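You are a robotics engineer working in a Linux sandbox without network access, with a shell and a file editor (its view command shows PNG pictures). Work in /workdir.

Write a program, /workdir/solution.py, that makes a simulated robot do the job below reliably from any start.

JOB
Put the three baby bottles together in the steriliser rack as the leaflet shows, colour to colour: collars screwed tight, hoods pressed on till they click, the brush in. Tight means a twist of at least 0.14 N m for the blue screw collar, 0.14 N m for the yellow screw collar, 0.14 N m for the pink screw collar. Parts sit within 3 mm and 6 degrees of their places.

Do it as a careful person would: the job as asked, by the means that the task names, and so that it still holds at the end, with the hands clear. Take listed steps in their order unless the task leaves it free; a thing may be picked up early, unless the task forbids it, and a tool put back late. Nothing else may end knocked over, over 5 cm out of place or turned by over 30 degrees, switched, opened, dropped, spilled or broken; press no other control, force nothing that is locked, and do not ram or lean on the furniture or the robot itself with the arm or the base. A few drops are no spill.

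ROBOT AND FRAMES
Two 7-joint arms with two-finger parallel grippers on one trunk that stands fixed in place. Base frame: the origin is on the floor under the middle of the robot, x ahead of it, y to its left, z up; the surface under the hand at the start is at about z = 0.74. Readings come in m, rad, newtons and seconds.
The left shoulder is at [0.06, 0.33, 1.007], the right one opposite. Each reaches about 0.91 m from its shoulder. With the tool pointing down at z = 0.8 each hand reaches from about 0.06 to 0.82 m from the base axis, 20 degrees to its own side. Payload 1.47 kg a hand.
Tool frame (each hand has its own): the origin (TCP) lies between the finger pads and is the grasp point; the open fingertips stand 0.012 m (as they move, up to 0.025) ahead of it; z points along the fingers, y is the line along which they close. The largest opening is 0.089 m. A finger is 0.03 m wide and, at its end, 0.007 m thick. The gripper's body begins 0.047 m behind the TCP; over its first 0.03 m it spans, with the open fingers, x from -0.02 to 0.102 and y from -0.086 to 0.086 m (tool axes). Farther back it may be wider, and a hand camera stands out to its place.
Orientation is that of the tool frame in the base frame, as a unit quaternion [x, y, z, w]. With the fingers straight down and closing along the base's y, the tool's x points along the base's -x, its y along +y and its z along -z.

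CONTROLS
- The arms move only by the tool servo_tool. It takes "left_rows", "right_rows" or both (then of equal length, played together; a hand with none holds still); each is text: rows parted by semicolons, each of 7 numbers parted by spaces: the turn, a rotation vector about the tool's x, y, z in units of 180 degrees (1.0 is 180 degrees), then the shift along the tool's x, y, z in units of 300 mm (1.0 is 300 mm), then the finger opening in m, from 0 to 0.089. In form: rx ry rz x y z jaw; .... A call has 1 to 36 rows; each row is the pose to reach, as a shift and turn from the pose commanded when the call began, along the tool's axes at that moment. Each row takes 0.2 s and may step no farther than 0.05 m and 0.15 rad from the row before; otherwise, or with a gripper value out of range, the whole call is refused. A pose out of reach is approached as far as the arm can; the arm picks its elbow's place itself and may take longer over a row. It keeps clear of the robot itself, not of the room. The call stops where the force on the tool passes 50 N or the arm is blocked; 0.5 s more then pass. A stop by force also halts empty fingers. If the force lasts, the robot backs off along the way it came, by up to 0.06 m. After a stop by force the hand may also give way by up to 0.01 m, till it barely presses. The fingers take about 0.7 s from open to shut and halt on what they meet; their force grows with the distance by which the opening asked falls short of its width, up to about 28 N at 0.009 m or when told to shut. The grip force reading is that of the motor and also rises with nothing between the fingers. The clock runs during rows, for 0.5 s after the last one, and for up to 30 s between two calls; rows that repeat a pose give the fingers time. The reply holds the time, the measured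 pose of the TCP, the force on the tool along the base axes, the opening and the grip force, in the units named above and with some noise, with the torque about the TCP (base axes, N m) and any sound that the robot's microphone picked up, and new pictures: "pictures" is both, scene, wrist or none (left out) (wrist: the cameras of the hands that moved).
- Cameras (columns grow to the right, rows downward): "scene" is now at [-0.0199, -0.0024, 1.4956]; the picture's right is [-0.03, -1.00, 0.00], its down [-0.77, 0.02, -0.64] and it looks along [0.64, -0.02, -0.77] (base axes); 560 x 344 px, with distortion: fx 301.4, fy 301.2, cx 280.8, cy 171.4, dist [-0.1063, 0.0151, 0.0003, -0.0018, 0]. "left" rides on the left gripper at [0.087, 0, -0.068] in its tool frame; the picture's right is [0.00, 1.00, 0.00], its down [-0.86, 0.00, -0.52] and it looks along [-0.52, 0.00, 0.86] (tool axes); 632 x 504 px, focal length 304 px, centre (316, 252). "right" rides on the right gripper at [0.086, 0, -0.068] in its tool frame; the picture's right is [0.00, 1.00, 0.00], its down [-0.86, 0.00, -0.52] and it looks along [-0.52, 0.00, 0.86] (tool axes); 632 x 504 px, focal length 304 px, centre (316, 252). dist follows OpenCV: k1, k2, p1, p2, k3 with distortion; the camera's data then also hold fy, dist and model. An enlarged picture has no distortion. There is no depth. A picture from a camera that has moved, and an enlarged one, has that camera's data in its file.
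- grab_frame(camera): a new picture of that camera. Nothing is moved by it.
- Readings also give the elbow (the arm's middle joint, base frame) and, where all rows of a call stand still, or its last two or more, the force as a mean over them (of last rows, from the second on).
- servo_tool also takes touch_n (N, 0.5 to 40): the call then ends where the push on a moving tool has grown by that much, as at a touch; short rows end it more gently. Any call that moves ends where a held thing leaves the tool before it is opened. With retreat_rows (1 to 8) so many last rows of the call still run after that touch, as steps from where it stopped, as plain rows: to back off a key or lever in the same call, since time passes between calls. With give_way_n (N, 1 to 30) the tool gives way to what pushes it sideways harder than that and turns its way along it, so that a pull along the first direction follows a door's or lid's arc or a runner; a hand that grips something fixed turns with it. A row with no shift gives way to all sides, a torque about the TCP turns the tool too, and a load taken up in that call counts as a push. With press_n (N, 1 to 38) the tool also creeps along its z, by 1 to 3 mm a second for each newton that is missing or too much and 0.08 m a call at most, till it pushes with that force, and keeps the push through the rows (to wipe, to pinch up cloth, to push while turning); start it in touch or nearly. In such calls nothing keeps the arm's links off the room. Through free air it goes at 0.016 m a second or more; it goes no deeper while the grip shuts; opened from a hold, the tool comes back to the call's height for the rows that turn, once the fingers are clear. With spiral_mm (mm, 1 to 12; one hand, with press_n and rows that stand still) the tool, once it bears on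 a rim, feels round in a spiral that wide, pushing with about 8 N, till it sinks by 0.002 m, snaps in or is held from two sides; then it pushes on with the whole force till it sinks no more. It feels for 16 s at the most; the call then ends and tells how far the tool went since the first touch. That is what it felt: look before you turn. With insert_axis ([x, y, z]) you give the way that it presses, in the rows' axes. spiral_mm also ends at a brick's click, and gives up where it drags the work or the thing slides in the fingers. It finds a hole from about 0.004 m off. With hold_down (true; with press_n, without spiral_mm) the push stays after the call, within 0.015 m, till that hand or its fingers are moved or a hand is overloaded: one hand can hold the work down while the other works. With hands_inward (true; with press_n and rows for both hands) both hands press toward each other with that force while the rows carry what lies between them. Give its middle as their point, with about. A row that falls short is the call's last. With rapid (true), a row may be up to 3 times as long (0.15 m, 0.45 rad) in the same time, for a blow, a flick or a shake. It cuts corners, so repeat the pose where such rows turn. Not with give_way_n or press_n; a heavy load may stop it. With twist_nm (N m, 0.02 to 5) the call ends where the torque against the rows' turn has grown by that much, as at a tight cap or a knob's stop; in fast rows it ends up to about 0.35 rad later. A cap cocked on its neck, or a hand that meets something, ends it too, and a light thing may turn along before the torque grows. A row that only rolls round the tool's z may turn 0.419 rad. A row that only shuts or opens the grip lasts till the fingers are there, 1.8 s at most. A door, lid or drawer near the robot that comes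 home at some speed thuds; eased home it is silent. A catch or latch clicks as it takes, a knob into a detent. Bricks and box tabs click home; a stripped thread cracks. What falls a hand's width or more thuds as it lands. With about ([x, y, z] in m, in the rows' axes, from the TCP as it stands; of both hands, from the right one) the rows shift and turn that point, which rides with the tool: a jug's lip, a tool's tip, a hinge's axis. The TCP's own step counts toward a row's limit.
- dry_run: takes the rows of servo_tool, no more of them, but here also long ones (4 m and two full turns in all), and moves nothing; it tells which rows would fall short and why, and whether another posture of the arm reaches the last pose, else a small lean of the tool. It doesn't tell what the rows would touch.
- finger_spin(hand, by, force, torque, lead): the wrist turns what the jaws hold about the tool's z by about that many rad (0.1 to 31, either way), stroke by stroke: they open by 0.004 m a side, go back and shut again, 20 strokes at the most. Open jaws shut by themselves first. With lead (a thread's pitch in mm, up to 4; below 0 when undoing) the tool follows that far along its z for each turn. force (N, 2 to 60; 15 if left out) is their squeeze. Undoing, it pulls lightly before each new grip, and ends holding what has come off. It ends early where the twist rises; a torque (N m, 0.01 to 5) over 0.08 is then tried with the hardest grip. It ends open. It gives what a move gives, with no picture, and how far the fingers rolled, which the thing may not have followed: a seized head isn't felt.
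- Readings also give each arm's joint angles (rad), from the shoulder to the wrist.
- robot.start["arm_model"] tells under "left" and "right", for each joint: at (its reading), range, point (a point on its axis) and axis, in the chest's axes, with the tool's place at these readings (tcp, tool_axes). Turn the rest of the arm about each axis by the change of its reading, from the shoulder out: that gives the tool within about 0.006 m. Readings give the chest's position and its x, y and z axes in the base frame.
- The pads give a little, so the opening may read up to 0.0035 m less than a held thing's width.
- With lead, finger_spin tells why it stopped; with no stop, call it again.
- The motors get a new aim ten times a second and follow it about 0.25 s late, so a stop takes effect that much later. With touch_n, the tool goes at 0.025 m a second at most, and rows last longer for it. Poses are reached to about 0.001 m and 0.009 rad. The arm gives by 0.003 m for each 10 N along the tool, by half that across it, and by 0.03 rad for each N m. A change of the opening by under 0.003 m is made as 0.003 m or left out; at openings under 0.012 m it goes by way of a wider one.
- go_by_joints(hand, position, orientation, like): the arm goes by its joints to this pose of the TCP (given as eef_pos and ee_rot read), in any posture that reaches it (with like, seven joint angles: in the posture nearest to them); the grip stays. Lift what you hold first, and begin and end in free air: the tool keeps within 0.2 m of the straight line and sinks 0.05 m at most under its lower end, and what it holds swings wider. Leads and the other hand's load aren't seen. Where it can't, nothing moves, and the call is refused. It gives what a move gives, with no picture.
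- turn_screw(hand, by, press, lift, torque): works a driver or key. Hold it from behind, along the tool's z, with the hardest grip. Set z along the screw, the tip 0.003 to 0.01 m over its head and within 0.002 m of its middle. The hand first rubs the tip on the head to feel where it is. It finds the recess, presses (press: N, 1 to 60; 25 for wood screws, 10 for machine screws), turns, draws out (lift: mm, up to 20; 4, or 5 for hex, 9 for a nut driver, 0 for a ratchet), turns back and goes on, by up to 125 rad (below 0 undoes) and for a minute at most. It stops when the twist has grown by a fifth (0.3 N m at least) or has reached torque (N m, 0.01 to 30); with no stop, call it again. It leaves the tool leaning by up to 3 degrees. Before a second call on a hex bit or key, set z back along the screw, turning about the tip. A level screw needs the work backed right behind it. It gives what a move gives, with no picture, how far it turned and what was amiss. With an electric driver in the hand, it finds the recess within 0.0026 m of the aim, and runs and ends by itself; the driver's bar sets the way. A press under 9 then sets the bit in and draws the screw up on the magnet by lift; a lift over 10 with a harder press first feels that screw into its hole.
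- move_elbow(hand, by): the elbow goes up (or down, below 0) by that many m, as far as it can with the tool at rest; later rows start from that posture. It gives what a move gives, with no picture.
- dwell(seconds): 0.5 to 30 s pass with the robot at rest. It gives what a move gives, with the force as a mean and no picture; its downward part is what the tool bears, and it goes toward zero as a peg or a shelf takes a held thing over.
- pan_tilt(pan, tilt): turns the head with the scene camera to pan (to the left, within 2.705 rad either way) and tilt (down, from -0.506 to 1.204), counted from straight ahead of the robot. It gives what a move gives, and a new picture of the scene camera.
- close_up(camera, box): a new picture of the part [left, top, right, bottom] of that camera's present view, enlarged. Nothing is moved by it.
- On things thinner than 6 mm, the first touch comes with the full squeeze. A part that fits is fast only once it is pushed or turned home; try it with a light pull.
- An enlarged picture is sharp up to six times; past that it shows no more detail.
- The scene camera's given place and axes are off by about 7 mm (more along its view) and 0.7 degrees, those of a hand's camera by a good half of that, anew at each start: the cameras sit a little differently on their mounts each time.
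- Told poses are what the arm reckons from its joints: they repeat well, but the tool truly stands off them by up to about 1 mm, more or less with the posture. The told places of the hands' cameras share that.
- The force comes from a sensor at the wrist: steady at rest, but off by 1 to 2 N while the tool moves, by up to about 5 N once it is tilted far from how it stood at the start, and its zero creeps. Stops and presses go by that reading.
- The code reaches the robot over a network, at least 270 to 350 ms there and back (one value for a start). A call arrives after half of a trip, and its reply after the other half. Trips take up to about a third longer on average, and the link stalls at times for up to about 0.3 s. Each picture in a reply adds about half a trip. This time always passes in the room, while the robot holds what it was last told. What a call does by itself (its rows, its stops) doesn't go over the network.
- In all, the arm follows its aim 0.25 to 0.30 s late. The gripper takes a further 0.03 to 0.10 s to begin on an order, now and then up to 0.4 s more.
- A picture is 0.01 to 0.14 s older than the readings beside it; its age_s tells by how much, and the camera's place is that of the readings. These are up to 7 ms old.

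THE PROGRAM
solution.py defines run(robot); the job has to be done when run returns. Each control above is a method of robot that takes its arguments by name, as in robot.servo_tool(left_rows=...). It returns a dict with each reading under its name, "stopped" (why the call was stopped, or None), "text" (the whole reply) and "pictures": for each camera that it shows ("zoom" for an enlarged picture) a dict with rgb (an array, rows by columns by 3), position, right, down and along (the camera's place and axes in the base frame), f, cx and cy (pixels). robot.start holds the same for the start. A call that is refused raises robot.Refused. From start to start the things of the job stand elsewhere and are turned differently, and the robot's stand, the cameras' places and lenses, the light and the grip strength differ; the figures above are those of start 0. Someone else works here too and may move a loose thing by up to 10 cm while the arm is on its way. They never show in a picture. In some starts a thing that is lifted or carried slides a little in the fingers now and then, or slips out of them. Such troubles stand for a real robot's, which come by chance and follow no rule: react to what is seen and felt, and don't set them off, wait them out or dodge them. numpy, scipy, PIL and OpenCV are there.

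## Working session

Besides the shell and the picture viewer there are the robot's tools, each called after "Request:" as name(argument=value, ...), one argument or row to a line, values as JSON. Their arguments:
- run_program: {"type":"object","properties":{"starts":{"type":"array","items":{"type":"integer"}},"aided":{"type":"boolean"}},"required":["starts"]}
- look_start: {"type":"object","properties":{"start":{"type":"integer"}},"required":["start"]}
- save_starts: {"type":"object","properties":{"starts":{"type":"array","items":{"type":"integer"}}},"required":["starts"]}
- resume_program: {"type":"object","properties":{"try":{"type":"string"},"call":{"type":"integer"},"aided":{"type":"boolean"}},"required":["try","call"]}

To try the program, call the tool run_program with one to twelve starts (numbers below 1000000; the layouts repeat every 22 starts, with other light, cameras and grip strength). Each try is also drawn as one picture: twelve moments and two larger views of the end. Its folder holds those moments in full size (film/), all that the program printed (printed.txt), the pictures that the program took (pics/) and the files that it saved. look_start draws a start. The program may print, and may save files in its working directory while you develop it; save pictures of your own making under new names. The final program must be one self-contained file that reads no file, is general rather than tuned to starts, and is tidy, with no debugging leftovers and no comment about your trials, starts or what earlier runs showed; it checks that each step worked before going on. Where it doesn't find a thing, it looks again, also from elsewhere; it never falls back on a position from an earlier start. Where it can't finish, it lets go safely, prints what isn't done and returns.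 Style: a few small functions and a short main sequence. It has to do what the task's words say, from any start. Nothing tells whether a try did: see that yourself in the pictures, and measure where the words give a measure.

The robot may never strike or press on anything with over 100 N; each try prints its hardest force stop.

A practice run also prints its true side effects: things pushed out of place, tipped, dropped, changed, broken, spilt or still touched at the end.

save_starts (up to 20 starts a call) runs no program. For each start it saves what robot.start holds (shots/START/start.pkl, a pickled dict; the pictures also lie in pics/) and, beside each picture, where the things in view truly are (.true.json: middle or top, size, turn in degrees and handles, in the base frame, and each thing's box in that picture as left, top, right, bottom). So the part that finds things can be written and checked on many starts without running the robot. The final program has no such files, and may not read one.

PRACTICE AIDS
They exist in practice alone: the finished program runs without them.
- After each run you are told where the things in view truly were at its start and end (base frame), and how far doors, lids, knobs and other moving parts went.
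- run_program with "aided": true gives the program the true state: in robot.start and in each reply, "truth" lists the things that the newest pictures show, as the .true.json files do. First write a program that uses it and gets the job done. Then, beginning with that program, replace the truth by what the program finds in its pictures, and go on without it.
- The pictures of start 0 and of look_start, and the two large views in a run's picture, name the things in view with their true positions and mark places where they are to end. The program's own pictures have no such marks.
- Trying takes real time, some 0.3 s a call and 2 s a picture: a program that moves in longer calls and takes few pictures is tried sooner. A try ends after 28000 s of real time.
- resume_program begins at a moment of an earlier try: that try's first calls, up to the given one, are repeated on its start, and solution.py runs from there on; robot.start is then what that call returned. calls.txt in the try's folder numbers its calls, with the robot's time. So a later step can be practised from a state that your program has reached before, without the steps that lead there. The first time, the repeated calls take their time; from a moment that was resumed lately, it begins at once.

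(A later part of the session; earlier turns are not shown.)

Request:
run_program(
  starts=[154,142,144,145,150,151,155,130,131,134,135,136],
  aided=true,
)

```text
start 154: the program ran to its end; ended at 1347 s after 455 calls; force stops 0; side effects: none; picture: runs/062_start154/film.png
truly, at the start (base frame, m): blue baby bottle middle [0.625, -0.441, 0.768], turned 180.0 degrees; vent tube middle [0.739, 0.248, 0.766], turned 45.0 degrees; rubber teat middle [0.577, 0.398, 0.773], turned -179.0 degrees; yellow baby bottle middle [0.667, 0.245, 0.808], turned 89.0 degrees; vent tube middle [0.448, 0.022, 0.777], turned -136.0 degrees; rubber teat middle [0.655, 0.392, 0.773], turned 11.0 degrees; pink baby bottle middle [0.757, -0.279, 0.808], turned -118.0 degrees; vent tube middle [0.782, 0.475, 0.754], turned -56.0 degrees; rubber teat middle [0.464, 0.316, 0.773], turned 25.0 degrees; teat brush middle [0.643, -0.157, 0.808], turned -163.0 degrees; blue screw collar middle [0.462, -0.157, 0.766], turned 25.0 degrees; blue bottle hood middle [0.679, 0.161, 0.773], turned -109.0 degrees; yellow screw collar middle [0.493, -0.361, 0.762], turned 17.0 degrees; yellow bottle hood middle [0.602, -0.222, 0.773], turned 67.0 degrees; pink screw collar middle [0.448, -0.265, 0.764], turned 138.0 degrees; pink bottle hood middle [0.552, 0.326, 0.773], turned -2.0 degrees
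truly, at the end (base frame, m): blue baby bottle middle [0.547, 0.148, 0.816], turned -25.0 degrees; yellow baby bottle middle [0.546, 0.053, 0.816], turned 54.0 degrees; pink baby bottle middle [0.545, -0.042, 0.816], turned -89.0 degrees; teat brush middle [0.607, 0.005, 0.816], turned -139.0 degrees; blue screw collar middle [0.547, 0.148, 0.874], turned 52.0 degrees; blue bottle hood middle [0.547, 0.148, 0.904], turned -106.0 degrees; yellow screw collar middle [0.546, 0.053, 0.874], turned 122.0 degrees; yellow bottle hood middle [0.546, 0.053, 0.904], turned 98.0 degrees; pink screw collar middle [0.545, -0.042, 0.874], turned 128.0 degrees; pink bottle hood middle [0.545, -0.042, 0.904], turned -31.0 degrees
Looking again: the teat is not where it was.
All done.
real 1962 s, sim 1346.5 s

start 142: the program crashed; ended at 159 s after 47 calls; force stops 0; side effects: baby bottle pink is still touched; picture: runs/062_start142/film.png
truly, at the start (base frame, m): blue baby bottle middle [0.694, -0.259, 0.808], turned 109.0 degrees; vent tube middle [0.454, 0.131, 0.76], turned 31.0 degrees; rubber teat middle [0.442, 0.414, 0.767], turned 177.0 degrees; yellow baby bottle middle [0.613, 0.26, 0.808], turned -117.0 degrees; vent tube middle [0.774, 0.392, 0.76], turned -128.0 degrees; rubber teat middle [0.677, 0.04, 0.773], turned 3.0 degrees; pink baby bottle middle [0.875, -0.226, 0.768], turned -88.0 degrees; vent tube middle [0.445, 0.223, 0.759], turned 104.0 degrees; rubber teat middle [0.733, 0.08, 0.773], turned 176.0 degrees; teat brush middle [0.735, -0.059, 0.808], turned 35.0 degrees; blue screw collar middle [0.502, -0.165, 0.766], turned 179.0 degrees; blue bottle hood middle [0.683, 0.446, 0.773], turned 128.0 degrees; yellow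 screw collar middle [0.619, -0.32, 0.766], turned 92.0 degrees; yellow bottle hood middle [0.481, -0.289, 0.773], turned 40.0 degrees; pink screw collar middle [0.596, -0.224, 0.766], turned -24.0 degrees; pink bottle hood middle [0.468, 0.259, 0.773], turned 18.0 degrees
truly, at the end (base frame, m): blue baby bottle middle [0.694, -0.259, 0.808], turned 109.0 degrees; vent tube middle [0.454, 0.131, 0.76], turned 31.0 degrees; rubber teat middle [0.442, 0.414, 0.767], turned 177.0 degrees; yellow baby bottle middle [0.543, 0.054, 0.816], turned -155.0 degrees; vent tube middle [0.774, 0.392, 0.76], turned -128.0 degrees; rubber teat middle [0.677, 0.04, 0.773], turned 3.0 degrees; pink baby bottle middle [0.405, -0.294, 0.876], turned 30.0 degrees; vent tube middle [0.445, 0.223, 0.759], turned 104.0 degrees; rubber teat middle [0.733, 0.08, 0.773], turned 176.0 degrees; teat brush middle [0.604, 0.007, 0.816], turned 58.0 degrees; blue screw collar middle [0.502, -0.165, 0.766], turned 179.0 degrees; blue bottle hood middle [0.683, 0.446, 0.773], turned 128.0 degrees; yellow screw collar middle [0.619, -0.32, 0.766], turned 92.0 degrees; yellow bottle hood middle [0.481, -0.289, 0.773], turned 40.0 degrees; pink screw collar middle [0.596, -0.224, 0.766], turned -24.0 degrees; pink bottle hood middle [0.468, 0.259, 0.773], turned 18.0 degrees
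Traceback (most recent call last):
  File "solution.py", line 1662, in run
    try: _run(SPY)
         ~~~~^^^^^
  File "solution.py", line 1563, in run
    perform(scene, rig, *job)
    ~~~~~~~^^^^^^^^^^^^^^^^^^
  File "solution.py", line 1644, in perform
    try: _perform(scene, rig, kind, slot)
         ~~~~~~~~^^^^^^^^^^^^^^^^^^^^^^^^
  File "solution.py", line 1545, in perform
    assemble(scene, rig, kind, slot)
    ~~~~~~~~^^^^^^^^^^^^^^^^^^^^^^^^
  File "solution.py", line 1444, in assemble
    shift(scene, rig, part, seat)
    ~~~~~^^^^^^^^^^^^^^^^^^^^^^^^
  File "solution.py", line 1386, in shift
    set_down(scene, way.hand, goal)
    ~~~~~~~~^^^^^^^^^^^^^^^^^^^^^^^
  File "solution.py", line 1373, in set_down
    hand.move(moved(aligned(way.tool, hand.held, goal), UP * .02), touch_n=TOUCH)
                    ~~~~~~~^^^^^^^^^^^^^^^^^^^^^^^^^^^
  File "solution.py", line 1320, in aligned
    return frame(turn(np.cross(axes[:, 2], goal[:3, 2])) @ axes, goal[:3, 3]) @ inv(held.pose)
                                           ~~~~^^^^^^^
TypeError: tuple indices must be integers or slices, not tuple

start 144: the program ran to its end; ended at 1398 s after 480 calls; force stops 0; side effects: none; picture: runs/062_start144/film.png
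truly, at the start (base frame, m): blue baby bottle middle [0.658, -0.278, 0.808], turned -125.0 degrees; vent tube middle [0.462, 0.312, 0.766], turned 172.0 degrees; rubber teat middle [0.606, 0.263, 0.773], turned -84.0 degrees; yellow baby bottle middle [0.704, -0.017, 0.808], turned 179.0 degrees; vent tube middle [0.471, 0.155, 0.766], turned -6.0 degrees; rubber teat middle [0.753, 0.052, 0.773], turned 13.0 degrees; pink baby bottle middle [0.736, -0.431, 0.808], turned -49.0 degrees; vent tube middle [0.749, 0.314, 0.766], turned -162.0 degrees; rubber teat middle [0.6, 0.396, 0.752], turned 177.0 degrees; teat brush middle [0.675, -0.204, 0.808], turned 165.0 degrees; blue screw collar middle [0.622, -0.391, 0.766], turned -101.0 degrees; blue bottle hood middle [0.586, 0.166, 0.773], turned -85.0 degrees; yellow screw collar middle [0.444, -0.228, 0.762], turned 168.0 degrees; yellow bottle hood middle [0.466, -0.441, 0.77], turned -106.0 degrees; pink screw collar middle [0.45, -0.311, 0.764], turned 142.0 degrees; pink bottle hood middle [0.739, 0.187, 0.773], turned -151.0 degrees
truly, at the end (base frame, m): blue baby bottle middle [0.545, 0.049, 0.816], turned -103.0 degrees; yellow baby bottle middle [0.545, -0.046, 0.816], turned 152.0 degrees; pink baby bottle middle [0.545, -0.141, 0.816], turned -19.0 degrees; teat brush middle [0.607, -0.093, 0.816], turned 178.0 degrees; blue screw collar middle [0.545, 0.049, 0.874], turned -65.0 degrees; blue bottle hood middle [0.545, 0.049, 0.904], turned -92.0 degrees; yellow screw collar middle [0.545, -0.046, 0.874], turned 160.0 degrees; yellow bottle hood middle [0.545, -0.046, 0.904], turned -38.0 degrees; pink screw collar middle [0.545, -0.141, 0.874], turned -134.0 degrees; pink bottle hood middle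 [0.545, -0.141, 0.904], turned -173.0 degrees
Looking again: the part does not sit in its place.
All done.
real 2069 s, sim 1398.2 s

start 145: the program crashed; ended at 168 s after 48 calls; force stops 0; side effects: baby bottle pink is still touched; picture: runs/062_start145/film.png
truly, at the start (base frame, m): blue baby bottle middle [0.681, -0.145, 0.808], turned -167.0 degrees; vent tube middle [0.727, 0.208, 0.766], turned 25.0 degrees; rubber teat middle [0.791, 0.376, 0.768], turned -178.0 degrees; yellow baby bottle middle [0.705, 0.129, 0.808], turned -87.0 degrees; vent tube middle [0.633, 0.176, 0.766], turned 92.0 degrees; rubber teat middle [0.577, 0.233, 0.773], turned -161.0 degrees; pink baby bottle middle [0.861, -0.3, 0.768], turned -90.0 degrees; vent tube middle [0.504, 0.237, 0.766], turned 90.0 degrees; rubber teat middle [0.675, 0.36, 0.773], turned 134.0 degrees; teat brush middle [0.756, -0.203, 0.808], turned -5.0 degrees; blue screw collar middle [0.446, -0.09, 0.763], turned 59.0 degrees; blue bottle hood middle [0.442, -0.001, 0.769], turned 154.0 degrees; yellow screw collar middle [0.579, -0.212, 0.766], turned 154.0 degrees; yellow bottle hood middle [0.488, -0.251, 0.773], turned -149.0 degrees; pink screw collar middle [0.674, 0.06, 0.766], turned -89.0 degrees; pink bottle hood middle [0.542, 0.374, 0.773], turned -62.0 degrees
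truly, at the end (base frame, m): blue baby bottle middle [0.681, -0.145, 0.808], turned -167.0 degrees; vent tube middle [0.727, 0.208, 0.766], turned 25.0 degrees; rubber teat middle [0.791, 0.376, 0.768], turned -178.0 degrees; yellow baby bottle middle [0.543, 0.003, 0.816], turned -115.0 degrees; vent tube middle [0.633, 0.176, 0.766], turned 92.0 degrees; rubber teat middle [0.577, 0.233, 0.773], turned -161.0 degrees; pink baby bottle middle [0.654, -0.352, 0.888], turned 30.0 degrees; vent tube middle [0.504, 0.237, 0.766], turned 90.0 degrees; rubber teat middle [0.675, 0.36, 0.773], turned 134.0 degrees; teat brush middle [0.605, -0.044, 0.816], turned 13.0 degrees; blue screw collar middle [0.446, -0.09, 0.763], turned 59.0 degrees; blue bottle hood middle [0.442, -0.001, 0.769], turned 154.0 degrees; yellow screw collar middle [0.579, -0.212, 0.766], turned 154.0 degrees; yellow bottle hood middle [0.488, -0.251, 0.773], turned -149.0 degrees; pink screw collar middle [0.674, 0.06, 0.766], turned -89.0 degrees; pink bottle hood middle [0.542, 0.374, 0.773], turned -62.0 degrees
Traceback (most recent call last):
  File "solution.py", line 1662, in run
    try: _run(SPY)
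         ~~~~^^^^^
  File "solution.py", line 1563, in run
    perform(scene, rig, *job)
    ~~~~~~~^^^^^^^^^^^^^^^^^^
  File "solution.py", line 1644, in perform
    try: _perform(scene, rig, kind, slot)
         ~~~~~~~~^^^^^^^^^^^^^^^^^^^^^^^^
  File "solution.py", line 1545, in perform
    assemble(scene, rig, kind, slot)
    ~~~~~~~~^^^^^^^^^^^^^^^^^^^^^^^^
  File "solution.py", line 1444, in assemble
    shift(scene, rig, part, seat)
    ~~~~~^^^^^^^^^^^^^^^^^^^^^^^^
  File "solution.py", line 1386, in shift
    set_down(scene, way.hand, goal)
    ~~~~~~~~^^^^^^^^^^^^^^^^^^^^^^^
  File "solution.py", line 1373, in set_down
    hand.move(moved(aligned(way.tool, hand.held, goal), UP * .02), touch_n=TOUCH)
                    ~~~~~~~^^^^^^^^^^^^^^^^^^^^^^^^^^^
  File "solution.py", line 1320, in aligned
    return frame(turn(np.cross(axes[:, 2], goal[:3, 2])) @ axes, goal[:3, 3]) @ inv(held.pose)
                                           ~~~~^^^^^^^
TypeError: tuple indices must be integers or slices, not tuple

start 150: the program ran to its end; ended at 1253 s after 443 calls; force stops 0; side effects: none; picture: runs/062_start150/film.png
truly, at the start (base frame, m): blue baby bottle middle [0.806, -0.121, 0.796], turned 121.0 degrees; vent tube middle [0.652, 0.396, 0.766], turned -90.0 degrees; rubber teat middle [0.705, 0.545, 0.773], turned 156.0 degrees; yellow baby bottle middle [0.361, 0.284, 0.768], turned 84.0 degrees; vent tube middle [0.637, 0.326, 0.766], turned -94.0 degrees; rubber teat middle [0.74, 0.353, 0.773], turned -119.0 degrees; pink baby bottle middle [0.683, -0.217, 0.808], turned -74.0 degrees; vent tube middle [0.517, 0.568, 0.76], turned -7.0 degrees; rubber teat middle [0.461, 0.118, 0.773], turned 106.0 degrees; teat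 brush middle [0.732, -0.039, 0.808], turned -118.0 degrees; blue screw collar middle [0.492, -0.091, 0.766], turned -167.0 degrees; blue bottle hood middle [0.644, 0.477, 0.773], turned 168.0 degrees; yellow screw collar middle [0.626, -0.123, 0.766], turned 65.0 degrees; yellow bottle hood middle [0.608, -0.233, 0.773], turned 5.0 degrees; pink screw collar middle [0.718, 0.168, 0.766], turned 142.0 degrees; pink bottle hood middle [0.559, 0.356, 0.773], turned -51.0 degrees
truly, at the end (base frame, m): blue baby bottle middle [0.546, 0.25, 0.816], turned 155.0 degrees; yellow baby bottle middle [0.546, 0.155, 0.816], turned -76.0 degrees; pink baby bottle middle [0.546, 0.06, 0.816], turned -53.0 degrees; teat brush middle [0.607, 0.108, 0.816], turned -105.0 degrees; blue screw collar middle [0.546, 0.25, 0.874], turned -132.0 degrees; blue bottle hood middle [0.546, 0.25, 0.904], turned 152.0 degrees; yellow screw collar middle [0.546, 0.155, 0.874], turned 87.0 degrees; yellow bottle hood middle [0.546, 0.155, 0.904], turned 20.0 degrees; pink screw collar middle [0.546, 0.06, 0.874], turned 127.0 degrees; pink bottle hood middle [0.546, 0.06, 0.904], turned -89.0 degrees
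All done.
real 1887 s, sim 1252.9 s

start 151: the program crashed; ended at 1189 s after 416 calls; force stops 0; side effects: baby hood blue is still touched; picture: runs/062_start151/film.png
truly, at the start (base frame, m): blue baby bottle middle [0.814, -0.209, 0.796], turned 87.0 degrees; vent tube middle [0.655, 0.382, 0.766], turned 161.0 degrees; rubber teat middle [0.713, 0.234, 0.773], turned 15.0 degrees; yellow baby bottle middle [0.685, 0.07, 0.808], turned -161.0 degrees; vent tube middle [0.753, 0.501, 0.754], turned 162.0 degrees; rubber teat middle [0.482, 0.467, 0.768], turned -64.0 degrees; pink baby bottle middle [0.729, -0.107, 0.808], turned -74.0 degrees; vent tube middle [0.47, 0.377, 0.762], turned -86.0 degrees; rubber teat middle [0.545, 0.336, 0.773], turned 127.0 degrees; teat brush middle [0.681, -0.032, 0.808], turned -128.0 degrees; blue screw collar middle [0.535, -0.14, 0.766], turned 62.0 degrees; blue bottle hood middle [0.378, 0.303, 0.761], turned 20.0 degrees; yellow screw collar middle [0.598, -0.306, 0.766], turned 177.0 degrees; yellow bottle hood middle [0.614, -0.194, 0.773], turned 178.0 degrees; pink screw collar middle [0.444, -0.014, 0.762], turned 136.0 degrees; pink bottle hood middle [0.729, 0.351, 0.773], turned 176.0 degrees
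truly, at the end (base frame, m): blue baby bottle middle [0.545, 0.148, 0.816], turned 114.0 degrees; yellow baby bottle middle [0.544, 0.053, 0.816], turned -178.0 degrees; rubber teat middle [0.545, 0.149, 0.897], turned 175.0 degrees; pink baby bottle middle [0.544, -0.041, 0.816], turned -68.0 degrees; teat brush middle [0.607, 0.006, 0.816], turned -120.0 degrees; blue screw collar middle [0.545, 0.148, 0.874], turned 97.0 degrees; blue bottle hood middle [0.418, 0.294, 0.874], turned -89.0 degrees; yellow screw collar middle [0.544, 0.053, 0.874], turned -148.0 degrees; yellow bottle hood middle [0.544, 0.053, 0.905], turned -153.0 degrees; pink screw collar middle [0.544, -0.041, 0.874], turned 143.0 degrees; pink bottle hood middle [0.544, -0.041, 0.905], turned 147.0 degrees; steriliser rack middle [0.567, 0.053, 0.77], turned -90.0 degrees; green drying board middle [0.618, 0.053, 0.769], turned -90.0 degrees
Traceback (most recent call last):
  File "solution.py", line 1662, in run
    try: _run(SPY)
         ~~~~^^^^^
  File "solution.py", line 1563, in run
    perform(scene, rig, *job)
    ~~~~~~~^^^^^^^^^^^^^^^^^^
  File "solution.py", line 1644, in perform
    try: _perform(scene, rig, kind, slot)
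         ~~~~~~~~^^^^^^^^^^^^^^^^^^^^^^^^
  File "solution.py", line 1545, in perform
    assemble(scene, rig, kind, slot)
    ~~~~~~~~^^^^^^^^^^^^^^^^^^^^^^^^
  File "solution.py", line 1444, in assemble
    shift(scene, rig, part, seat)
    ~~~~~^^^^^^^^^^^^^^^^^^^^^^^^
  File "solution.py", line 1386, in shift
    set_down(scene, way.hand, goal)
    ~~~~~~~~^^^^^^^^^^^^^^^^^^^^^^^
  File "solution.py", line 1373, in set_down
    hand.move(moved(aligned(way.tool, hand.held, goal), UP * .02), touch_n=TOUCH)
                    ~~~~~~~^^^^^^^^^^^^^^^^^^^^^^^^^^^
  File "solution.py", line 1320, in aligned
    return frame(turn(np.cross(axes[:, 2], goal[:3, 2])) @ axes, goal[:3, 3]) @ inv(held.pose)
                                           ~~~~^^^^^^^
TypeError: tuple indices must be integers or slices, not tuple

start 155: the program crashed; ended at 784 s after 243 calls; force stops 1, the hardest at 50 N; side effects: baby teat0 is still touched; picture: runs/062_start155/film.png
truly, at the start (base frame, m): blue baby bottle middle [0.681, -0.312, 0.808], turned 89.0 degrees; vent tube middle [0.553, 0.405, 0.766], turned -168.0 degrees; rubber teat middle [0.793, 0.352, 0.768], turned 4.0 degrees; yellow baby bottle middle [0.677, 0.178, 0.808], turned -173.0 degrees; vent tube middle [0.672, 0.414, 0.766], turned -51.0 degrees; rubber teat middle [0.414, 0.332, 0.752], turned -103.0 degrees; pink baby bottle middle [0.69, -0.046, 0.808], turned 170.0 degrees; vent tube middle [0.452, 0.02, 0.777], turned -169.0 degrees; rubber teat middle [0.626, 0.263, 0.773], turned -25.0 degrees; teat brush middle [0.823, -0.209, 0.796], turned 30.0 degrees; blue screw collar middle [0.501, -0.137, 0.766], turned 119.0 degrees; blue bottle hood middle [0.683, 0.042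, 0.773], turned -148.0 degrees; yellow screw collar middle [0.464, -0.347, 0.762], turned -77.0 degrees; yellow bottle hood middle [0.614, -0.298, 0.773], turned -88.0 degrees; pink screw collar middle [0.616, -0.222, 0.766], turned 178.0 degrees; pink bottle hood middle [0.763, 0.434, 0.773], turned 176.0 degrees
truly, at the end (base frame, m): blue baby bottle middle [0.545, 0.15, 0.816], turned 141.0 degrees; rubber teat middle [0.375, -0.185, 0.871], turned 61.0 degrees; yellow baby bottle middle [0.549, 0.055, 0.816], turned 164.0 degrees; pink baby bottle middle [0.552, -0.04, 0.816], turned 173.0 degrees; blue screw collar middle [0.501, -0.137, 0.766], turned 119.0 degrees; yellow screw collar middle [0.464, -0.347, 0.762], turned -77.0 degrees; steriliser rack middle [0.571, 0.056, 0.77], turned -88.0 degrees; green drying board middle [0.618, 0.053, 0.769], turned -90.0 degrees
Looking again: the part does not sit in its place.
Looking again: the fingers missed the teat.
Looking again: the fingers missed the teat.
Looking again: stopped in row 1 (left hand): the force on the tool passed its limit at 50 N (the readings are from after the stop); the commanded pose is now the measured one.
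Traceback (most recent call last):
  File "solution.py", line 1662, in run
    try: _run(SPY)
         ~~~~^^^^^
  File "solution.py", line 1563, in run
    perform(scene, rig, *job)
    ~~~~~~~^^^^^^^^^^^^^^^^^^
  File "solution.py", line 1644, in perform
    try: _perform(scene, rig, kind, slot)
         ~~~~~~~~^^^^^^^^^^^^^^^^^^^^^^^^
  File "solution.py", line 1545, in perform
    assemble(scene, rig, kind, slot)
    ~~~~~~~~^^^^^^^^^^^^^^^^^^^^^^^^
  File "solution.py", line 1444, in assemble
    shift(scene, rig, part, seat)
    ~~~~~^^^^^^^^^^^^^^^^^^^^^^^^
  File "solution.py", line 1386, in shift
    set_down(scene, way.hand, goal)
    ~~~~~~~~^^^^^^^^^^^^^^^^^^^^^^^
  File "solution.py", line 1373, in set_down
    hand.move(moved(aligned(way.tool, hand.held, goal), UP * .02), touch_n=TOUCH)
                    ~~~~~~~^^^^^^^^^^^^^^^^^^^^^^^^^^^
  File "solution.py", line 1320, in aligned
    return frame(turn(np.cross(axes[:, 2], goal[:3, 2])) @ axes, goal[:3, 3]) @ inv(held.pose)
                                           ~~~~^^^^^^^
TypeError: tuple indices must be integers or slices, not tuple

start 130: the program ran to its end; ended at 1248 s after 442 calls; force stops 0; side effects: none; picture: runs/062_start130/film.png
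truly, at the start (base frame, m): blue baby bottle middle [0.694, -0.04, 0.808], turned 155.0 degrees; vent tube middle [0.714, 0.415, 0.766], turned -167.0 degrees; yellow baby bottle middle [0.69, 0.274, 0.808], turned -8.0 degrees; vent tube middle [0.639, 0.406, 0.766], turned -104.0 degrees; rubber teat middle [0.47, 0.23, 0.773], turned 158.0 degrees; pink baby bottle middle [0.647, -0.163, 0.808], turned -111.0 degrees; vent tube middle [0.425, -0.022, 0.754], turned -114.0 degrees; rubber teat middle [0.523, 0.468, 0.768], turned 163.0 degrees; teat brush middle [0.771, -0.322, 0.808], turned -13.0 degrees; blue screw collar middle [0.501, -0.238, 0.766], turned -74.0 degrees; blue bottle hood middle [0.69, 0.181, 0.773], turned 166.0 degrees; yellow screw collar middle [0.547, -0.36, 0.763], turned -170.0 degrees; yellow bottle hood middle [0.689, 0.043, 0.773], turned -166.0 degrees; pink screw collar middle [0.493, -0.135, 0.766], turned -33.0 degrees; pink bottle hood middle [0.545, 0.238, 0.773], turned 143.0 degrees; steriliser rack middle [0.565, 0.053, 0.77], turned -90.0 degrees
truly, at the end (base frame, m): blue baby bottle middle [0.544, 0.148, 0.816], turned 170.0 degrees; yellow baby bottle middle [0.544, 0.053, 0.816], turned -49.0 degrees; pink baby bottle middle [0.544, -0.042, 0.816], turned -101.0 degrees; vent tube middle [0.544, -0.042, 0.851], turned 13.0 degrees; teat brush middle [0.606, 0.006, 0.816], turned 24.0 degrees; blue screw collar middle [0.544, 0.148, 0.874], turned -46.0 degrees; blue bottle hood middle [0.544, 0.148, 0.904], turned 168.0 degrees; yellow screw collar middle [0.544, 0.053, 0.874], turned -68.0 degrees; yellow bottle hood middle [0.544, 0.053, 0.904], turned -157.0 degrees; pink screw collar middle [0.544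, -0.042, 0.874], turned -18.0 degrees; pink bottle hood middle [0.544, -0.042, 0.904], turned 161.0 degrees
All done.
real 1845 s, sim 1247.7 s

start 131: the program ran to its end; ended at 1345 s after 468 calls; force stops 0; side effects: none; picture: runs/062_start131/film.png
truly, at the start (base frame, m): blue baby bottle middle [0.686, -0.207, 0.808], turned -104.0 degrees; vent tube middle [0.693, 0.313, 0.766], turned 9.0 degrees; rubber teat middle [0.453, 0.359, 0.767], turned 17.0 degrees; yellow baby bottle middle [0.719, 0.102, 0.808], turned -123.0 degrees; vent tube middle [0.467, 0.244, 0.759], turned -87.0 degrees; rubber teat middle [0.681, 0.238, 0.773], turned 49.0 degrees; pink baby bottle middle [0.743, -0.366, 0.808], turned -103.0 degrees; vent tube middle [0.425, 0.097, 0.758], turned 122.0 degrees; rubber teat middle [0.573, 0.168, 0.773], turned 67.0 degrees; teat brush middle [0.757, -0.136, 0.808], turned 28.0 degrees; blue screw collar middle [0.497, -0.323, 0.766], turned 13.0 degrees; blue bottle hood middle [0.768, 0.323, 0.773], turned 141.0 degrees; yellow screw collar middle [0.485, -0.428, 0.766], turned 25.0 degrees; yellow bottle hood middle [0.615, -0.433, 0.773], turned -102.0 degrees; pink screw collar middle [0.705, -0.028, 0.766], turned -40.0 degrees; pink bottle hood middle [0.776, 0.236, 0.773], turned -163.0 degrees
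truly, at the end (base frame, m): blue baby bottle middle [0.544, 0.049, 0.816], turned -90.0 degrees; yellow baby bottle middle [0.544, -0.046, 0.816], turned -156.0 degrees; pink baby bottle middle [0.544, -0.141, 0.816], turned -82.0 degrees; teat brush middle [0.606, -0.094, 0.816], turned 42.0 degrees; blue screw collar middle [0.544, 0.049, 0.874], turned 43.0 degrees; blue bottle hood middle [0.544, 0.049, 0.904], turned 118.0 degrees; yellow screw collar middle [0.544, -0.046, 0.874], turned 70.0 degrees; yellow bottle hood middle [0.544, -0.046, 0.904], turned -51.0 degrees; pink screw collar middle [0.544, -0.141, 0.874], turned -53.0 degrees; pink bottle hood middle [0.544, -0.141, 0.904], turned 160.0 degrees
Looking again: the part does not sit in its place.
All done.
real 1950 s, sim 1344.8 s

start 134: the program ran to its end; ended at 1427 s after 484 calls; force stops 0; side effects: none; picture: runs/062_start134/film.png
truly, at the start (base frame, m): blue baby bottle middle [0.689, -0.193, 0.808], turned -36.0 degrees; vent tube middle [0.649, 0.195, 0.766], turned -152.0 degrees; rubber teat middle [0.733, 0.28, 0.773], turned -160.0 degrees; yellow baby bottle middle [0.723, 0.193, 0.808], turned -90.0 degrees; vent tube middle [0.673, 0.339, 0.766], turned -145.0 degrees; rubber teat middle [0.439, 0.337, 0.767], turned -26.0 degrees; pink baby bottle middle [0.712, -0.37, 0.808], turned -145.0 degrees; vent tube middle [0.609, 0.409, 0.777], turned -6.0 degrees; rubber teat middle [0.722, -0.012, 0.773], turned 123.0 degrees; teat brush middle [0.757, -0.099, 0.808], turned -32.0 degrees; blue screw collar middle [0.446, -0.248, 0.763], turned -90.0 degrees; blue bottle hood middle [0.723, 0.093, 0.773], turned 90.0 degrees; yellow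 screw collar middle [0.463, -0.162, 0.766], turned 94.0 degrees; yellow bottle hood middle [0.443, -0.364, 0.769], turned 23.0 degrees; pink screw collar middle [0.443, -0.023, 0.762], turned -105.0 degrees; pink bottle hood middle [0.789, 0.356, 0.77], turned 171.0 degrees
truly, at the end (base frame, m): blue baby bottle middle [0.545, 0.099, 0.816], turned -12.0 degrees; vent tube middle [0.547, -0.091, 0.851], turned 104.0 degrees; yellow baby bottle middle [0.546, 0.004, 0.816], turned -116.0 degrees; pink baby bottle middle [0.547, -0.091, 0.816], turned 173.0 degrees; teat brush middle [0.608, -0.043, 0.816], turned -30.0 degrees; blue screw collar middle [0.545, 0.099, 0.874], turned 35.0 degrees; blue bottle hood middle [0.545, 0.099, 0.904], turned 102.0 degrees; yellow screw collar middle [0.546, 0.004, 0.874], turned 95.0 degrees; yellow bottle hood middle [0.546, 0.004, 0.904], turned 131.0 degrees; pink screw collar middle [0.547, -0.091, 0.874], turned -122.0 degrees; pink bottle hood middle [0.547, -0.091, 0.904], turned -126.0 degrees
Looking again: stopped in row 3 (right hand): the held thing left the tool; the commanded pose is now the measured one.
Looking again: stopped (right hand): the held thing left the tool; the commanded pose is now the measured one.
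All done.
real 2046 s, sim 1427.0 s

start 135: the program ran to its end; ended at 1330 s after 461 calls; force stops 0; side effects: none; picture: runs/062_start135/film.png
truly, at the start (base frame, m): blue baby bottle middle [0.741, -0.156, 0.808], turned 77.0 degrees; vent tube middle [0.539, 0.443, 0.759], turned -166.0 degrees; rubber teat middle [0.638, 0.422, 0.773], turned -146.0 degrees; yellow baby bottle middle [0.603, 0.336, 0.808], turned -108.0 degrees; vent tube middle [0.549, 0.256, 0.766], turned 152.0 degrees; rubber teat middle [0.464, 0.214, 0.773], turned 76.0 degrees; pink baby bottle middle [0.751, -0.275, 0.808], turned 178.0 degrees; vent tube middle [0.466, 0.123, 0.759], turned -72.0 degrees; rubber teat middle [0.443, 0.032, 0.768], turned 138.0 degrees; teat brush middle [0.737, -0.333, 0.808], turned 10.0 degrees; blue screw collar middle [0.451, -0.268, 0.765], turned 135.0 degrees; blue bottle hood middle [0.693, 0.167, 0.773], turned -7.0 degrees; yellow screw collar middle [0.467, -0.136, 0.766], turned -54.0 degrees; yellow bottle hood middle [0.745, 0.038, 0.773], turned 117.0 degrees; pink screw collar middle [0.621, -0.233, 0.766], turned -114.0 degrees; pink bottle hood middle [0.72, 0.371, 0.773], turned -10.0 degrees
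truly, at the end (base frame, m): blue baby bottle middle [0.543, 0.148, 0.816], turned 99.0 degrees; yellow baby bottle middle [0.544, 0.053, 0.816], turned -145.0 degrees; pink baby bottle middle [0.545, -0.042, 0.816], turned -163.0 degrees; teat brush middle [0.606, 0.006, 0.816], turned -4.0 degrees; blue screw collar middle [0.543, 0.148, 0.874], turned -58.0 degrees; blue bottle hood middle [0.543, 0.148, 0.904], turned 0.0 degrees; yellow screw collar middle [0.544, 0.053, 0.874], turned -38.0 degrees; yellow bottle hood middle [0.544, 0.053, 0.904], turned 126.0 degrees; pink screw collar middle [0.545, -0.042, 0.874], turned -101.0 degrees; pink bottle hood middle [0.545, -0.042, 0.904], turned -39.0 degrees
Looking again: the part does not sit in its place.
All done.
real 1919 s, sim 1330.2 s

start 136: the program ran to its end; ended at 1273 s after 444 calls; force stops 0; side effects: none; picture: runs/062_start136/film.png
truly, at the start (base frame, m): blue baby bottle middle [0.728, -0.152, 0.808], turned 83.0 degrees; vent tube middle [0.538, 0.366, 0.766], turned 66.0 degrees; rubber teat middle [0.647, 0.366, 0.773], turned -4.0 degrees; yellow baby bottle middle [0.77, 0.381, 0.808], turned 27.0 degrees; vent tube middle [0.701, 0.216, 0.766], turned -113.0 degrees; rubber teat middle [0.439, 0.199, 0.767], turned 24.0 degrees; pink baby bottle middle [0.657, -0.302, 0.808], turned 123.0 degrees; vent tube middle [0.736, -0.041, 0.766], turned -128.0 degrees; rubber teat middle [0.465, -0.039, 0.773], turned 18.0 degrees; teat brush middle [0.736, -0.367, 0.808], turned -15.0 degrees; blue screw collar middle [0.539, -0.226, 0.766], turned -157.0 degrees; blue bottle hood middle [0.589, 0.283, 0.773], turned -50.0 degrees; yellow screw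 collar middle [0.571, -0.361, 0.766], turned 23.0 degrees; yellow bottle hood middle [0.613, -0.175, 0.773], turned 93.0 degrees; pink screw collar middle [0.445, -0.234, 0.763], turned 2.0 degrees; pink bottle hood middle [0.691, 0.295, 0.773], turned 11.0 degrees
truly, at the end (base frame, m): blue baby bottle middle [0.544, 0.098, 0.816], turned 120.0 degrees; yellow baby bottle middle [0.544, 0.003, 0.816], turned -16.0 degrees; pink baby bottle middle [0.544, -0.092, 0.816], turned 151.0 degrees; teat brush middle [0.606, -0.044, 0.816], turned 20.0 degrees; blue screw collar middle [0.544, 0.098, 0.874], turned -141.0 degrees; blue bottle hood middle [0.544, 0.098, 0.904], turned -60.0 degrees; yellow screw collar middle [0.544, 0.003, 0.874], turned 53.0 degrees; yellow bottle hood middle [0.544, 0.003, 0.904], turned 94.0 degrees; pink screw collar middle [0.544, -0.092, 0.874], turned 1.0 degrees; pink bottle hood middle [0.544, -0.092, 0.904], turned -24.0 degrees
All done.
real 1904 s, sim 1273.0 s
```

```bash
cd /workdir; sed -i 's/aligned(way.tool, hand.held, goal), UP \* .02)/aligned(way.tool, hand.held, goal.pose), UP * .02)/' src/f_steps.py; grep -n "goal.pose), UP" src/f_steps.py; ./sm 062; grep -n "== job\|Trouble\|Looking" runs/062_start155/trace.txt | head -50
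```

```text
221:                hand.move(moved(aligned(way.tool, hand.held, goal.pose), UP * .02), touch_n=TOUCH)
--- runs/062_start130 refused 0 offposture 0 OOR 0
All done.
real 1845 s, sim 1247.7 s
--- runs/062_start131 refused 0 offposture 0 OOR 0
#139 TROUBLE the part does not sit in its place
Looking again: the part does not sit in its place.
All done.
real 1950 s, sim 1344.8 s
--- runs/062_start134 refused 1 offposture 0 OOR 0
#46 TROUBLE stopped in row 3 (right hand): the held thing left the tool; the commanded pose is now the measured one
#78 TROUBLE stopped (right hand): the held thing left the tool; the commanded pose is now the measured one
Looking again: stopped (right hand): the held thing left the tool; the commanded pose is now the measured one.
All done.
real 2046 s, sim 1427.0 s
--- runs/062_start135 refused 0 offposture 0 OOR 0
#112 TROUBLE the part does not sit in its place
Looking again: the part does not sit in its place.
All done.
real 1919 s, sim 1330.2 s
--- runs/062_start136 refused 0 offposture 0 OOR 0
All done.
real 1904 s, sim 1273.0 s
--- runs/062_start142 refused 0 offposture 0 OOR 0
    return frame(turn(np.cross(axes[:, 2], goal[:3, 2])) @ axes, goal[:3, 3]) @ inv(held.pose)
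                                           ~~~~^^^^^^^
TypeError: tuple indices must be integers or slices, not tuple
--- runs/062_start144 refused 0 offposture 0 OOR 0
#135 TROUBLE the part does not sit in its place
Looking again: the part does not sit in its place.
All done.
real 2069 s, sim 1398.2 s
--- runs/062_start145 refused 0 offposture 0 OOR 0
    return frame(turn(np.cross(axes[:, 2], goal[:3, 2])) @ axes, goal[:3, 3]) @ inv(held.pose)
                                           ~~~~^^^^^^^
TypeError: tuple indices must be integers or slices, not tuple
--- runs/062_start150 refused 1 offposture 0 OOR 0
All done.
real 1887 s, sim 1252.9 s
--- runs/062_start151 refused 0 offposture 0 OOR 0
    return frame(turn(np.cross(axes[:, 2], goal[:3, 2])) @ axes, goal[:3, 3]) @ inv(held.pose)
                                           ~~~~^^^^^^^
TypeError: tuple indices must be integers or slices, not tuple
--- runs/062_start154 refused 1 offposture 1 OOR 0
#141 TROUBLE the teat is not where it was
Looking again: the teat is not where it was.
All done.
real 1962 s, sim 1346.5 s
--- runs/062_start155 refused 0 offposture 0 OOR 0
#165 TROUBLE the part does not sit in its place
#194 TROUBLE the fingers missed the teat
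#209 TROUBLE the fingers missed the teat
#224 TROUBLE stopped in row 1 (left hand): the force on the tool passed its limit at 50 N (the readings are from after the stop); the commanded pose is now the measured one
    return frame(turn(np.cross(axes[:, 2], goal[:3, 2])) @ axes, goal[:3, 3]) @ inv(held.pose)
                                           ~~~~^^^^^^^
TypeError: tuple indices must be integers or slices, not tuple
459:    raise Trouble('the part does not sit in its place')
536:    raise Trouble(f'the fingers missed the {part.name}')
577:    raise Trouble(f'the fingers missed the {part.name}')
618:    raise Trouble(stopped)
```

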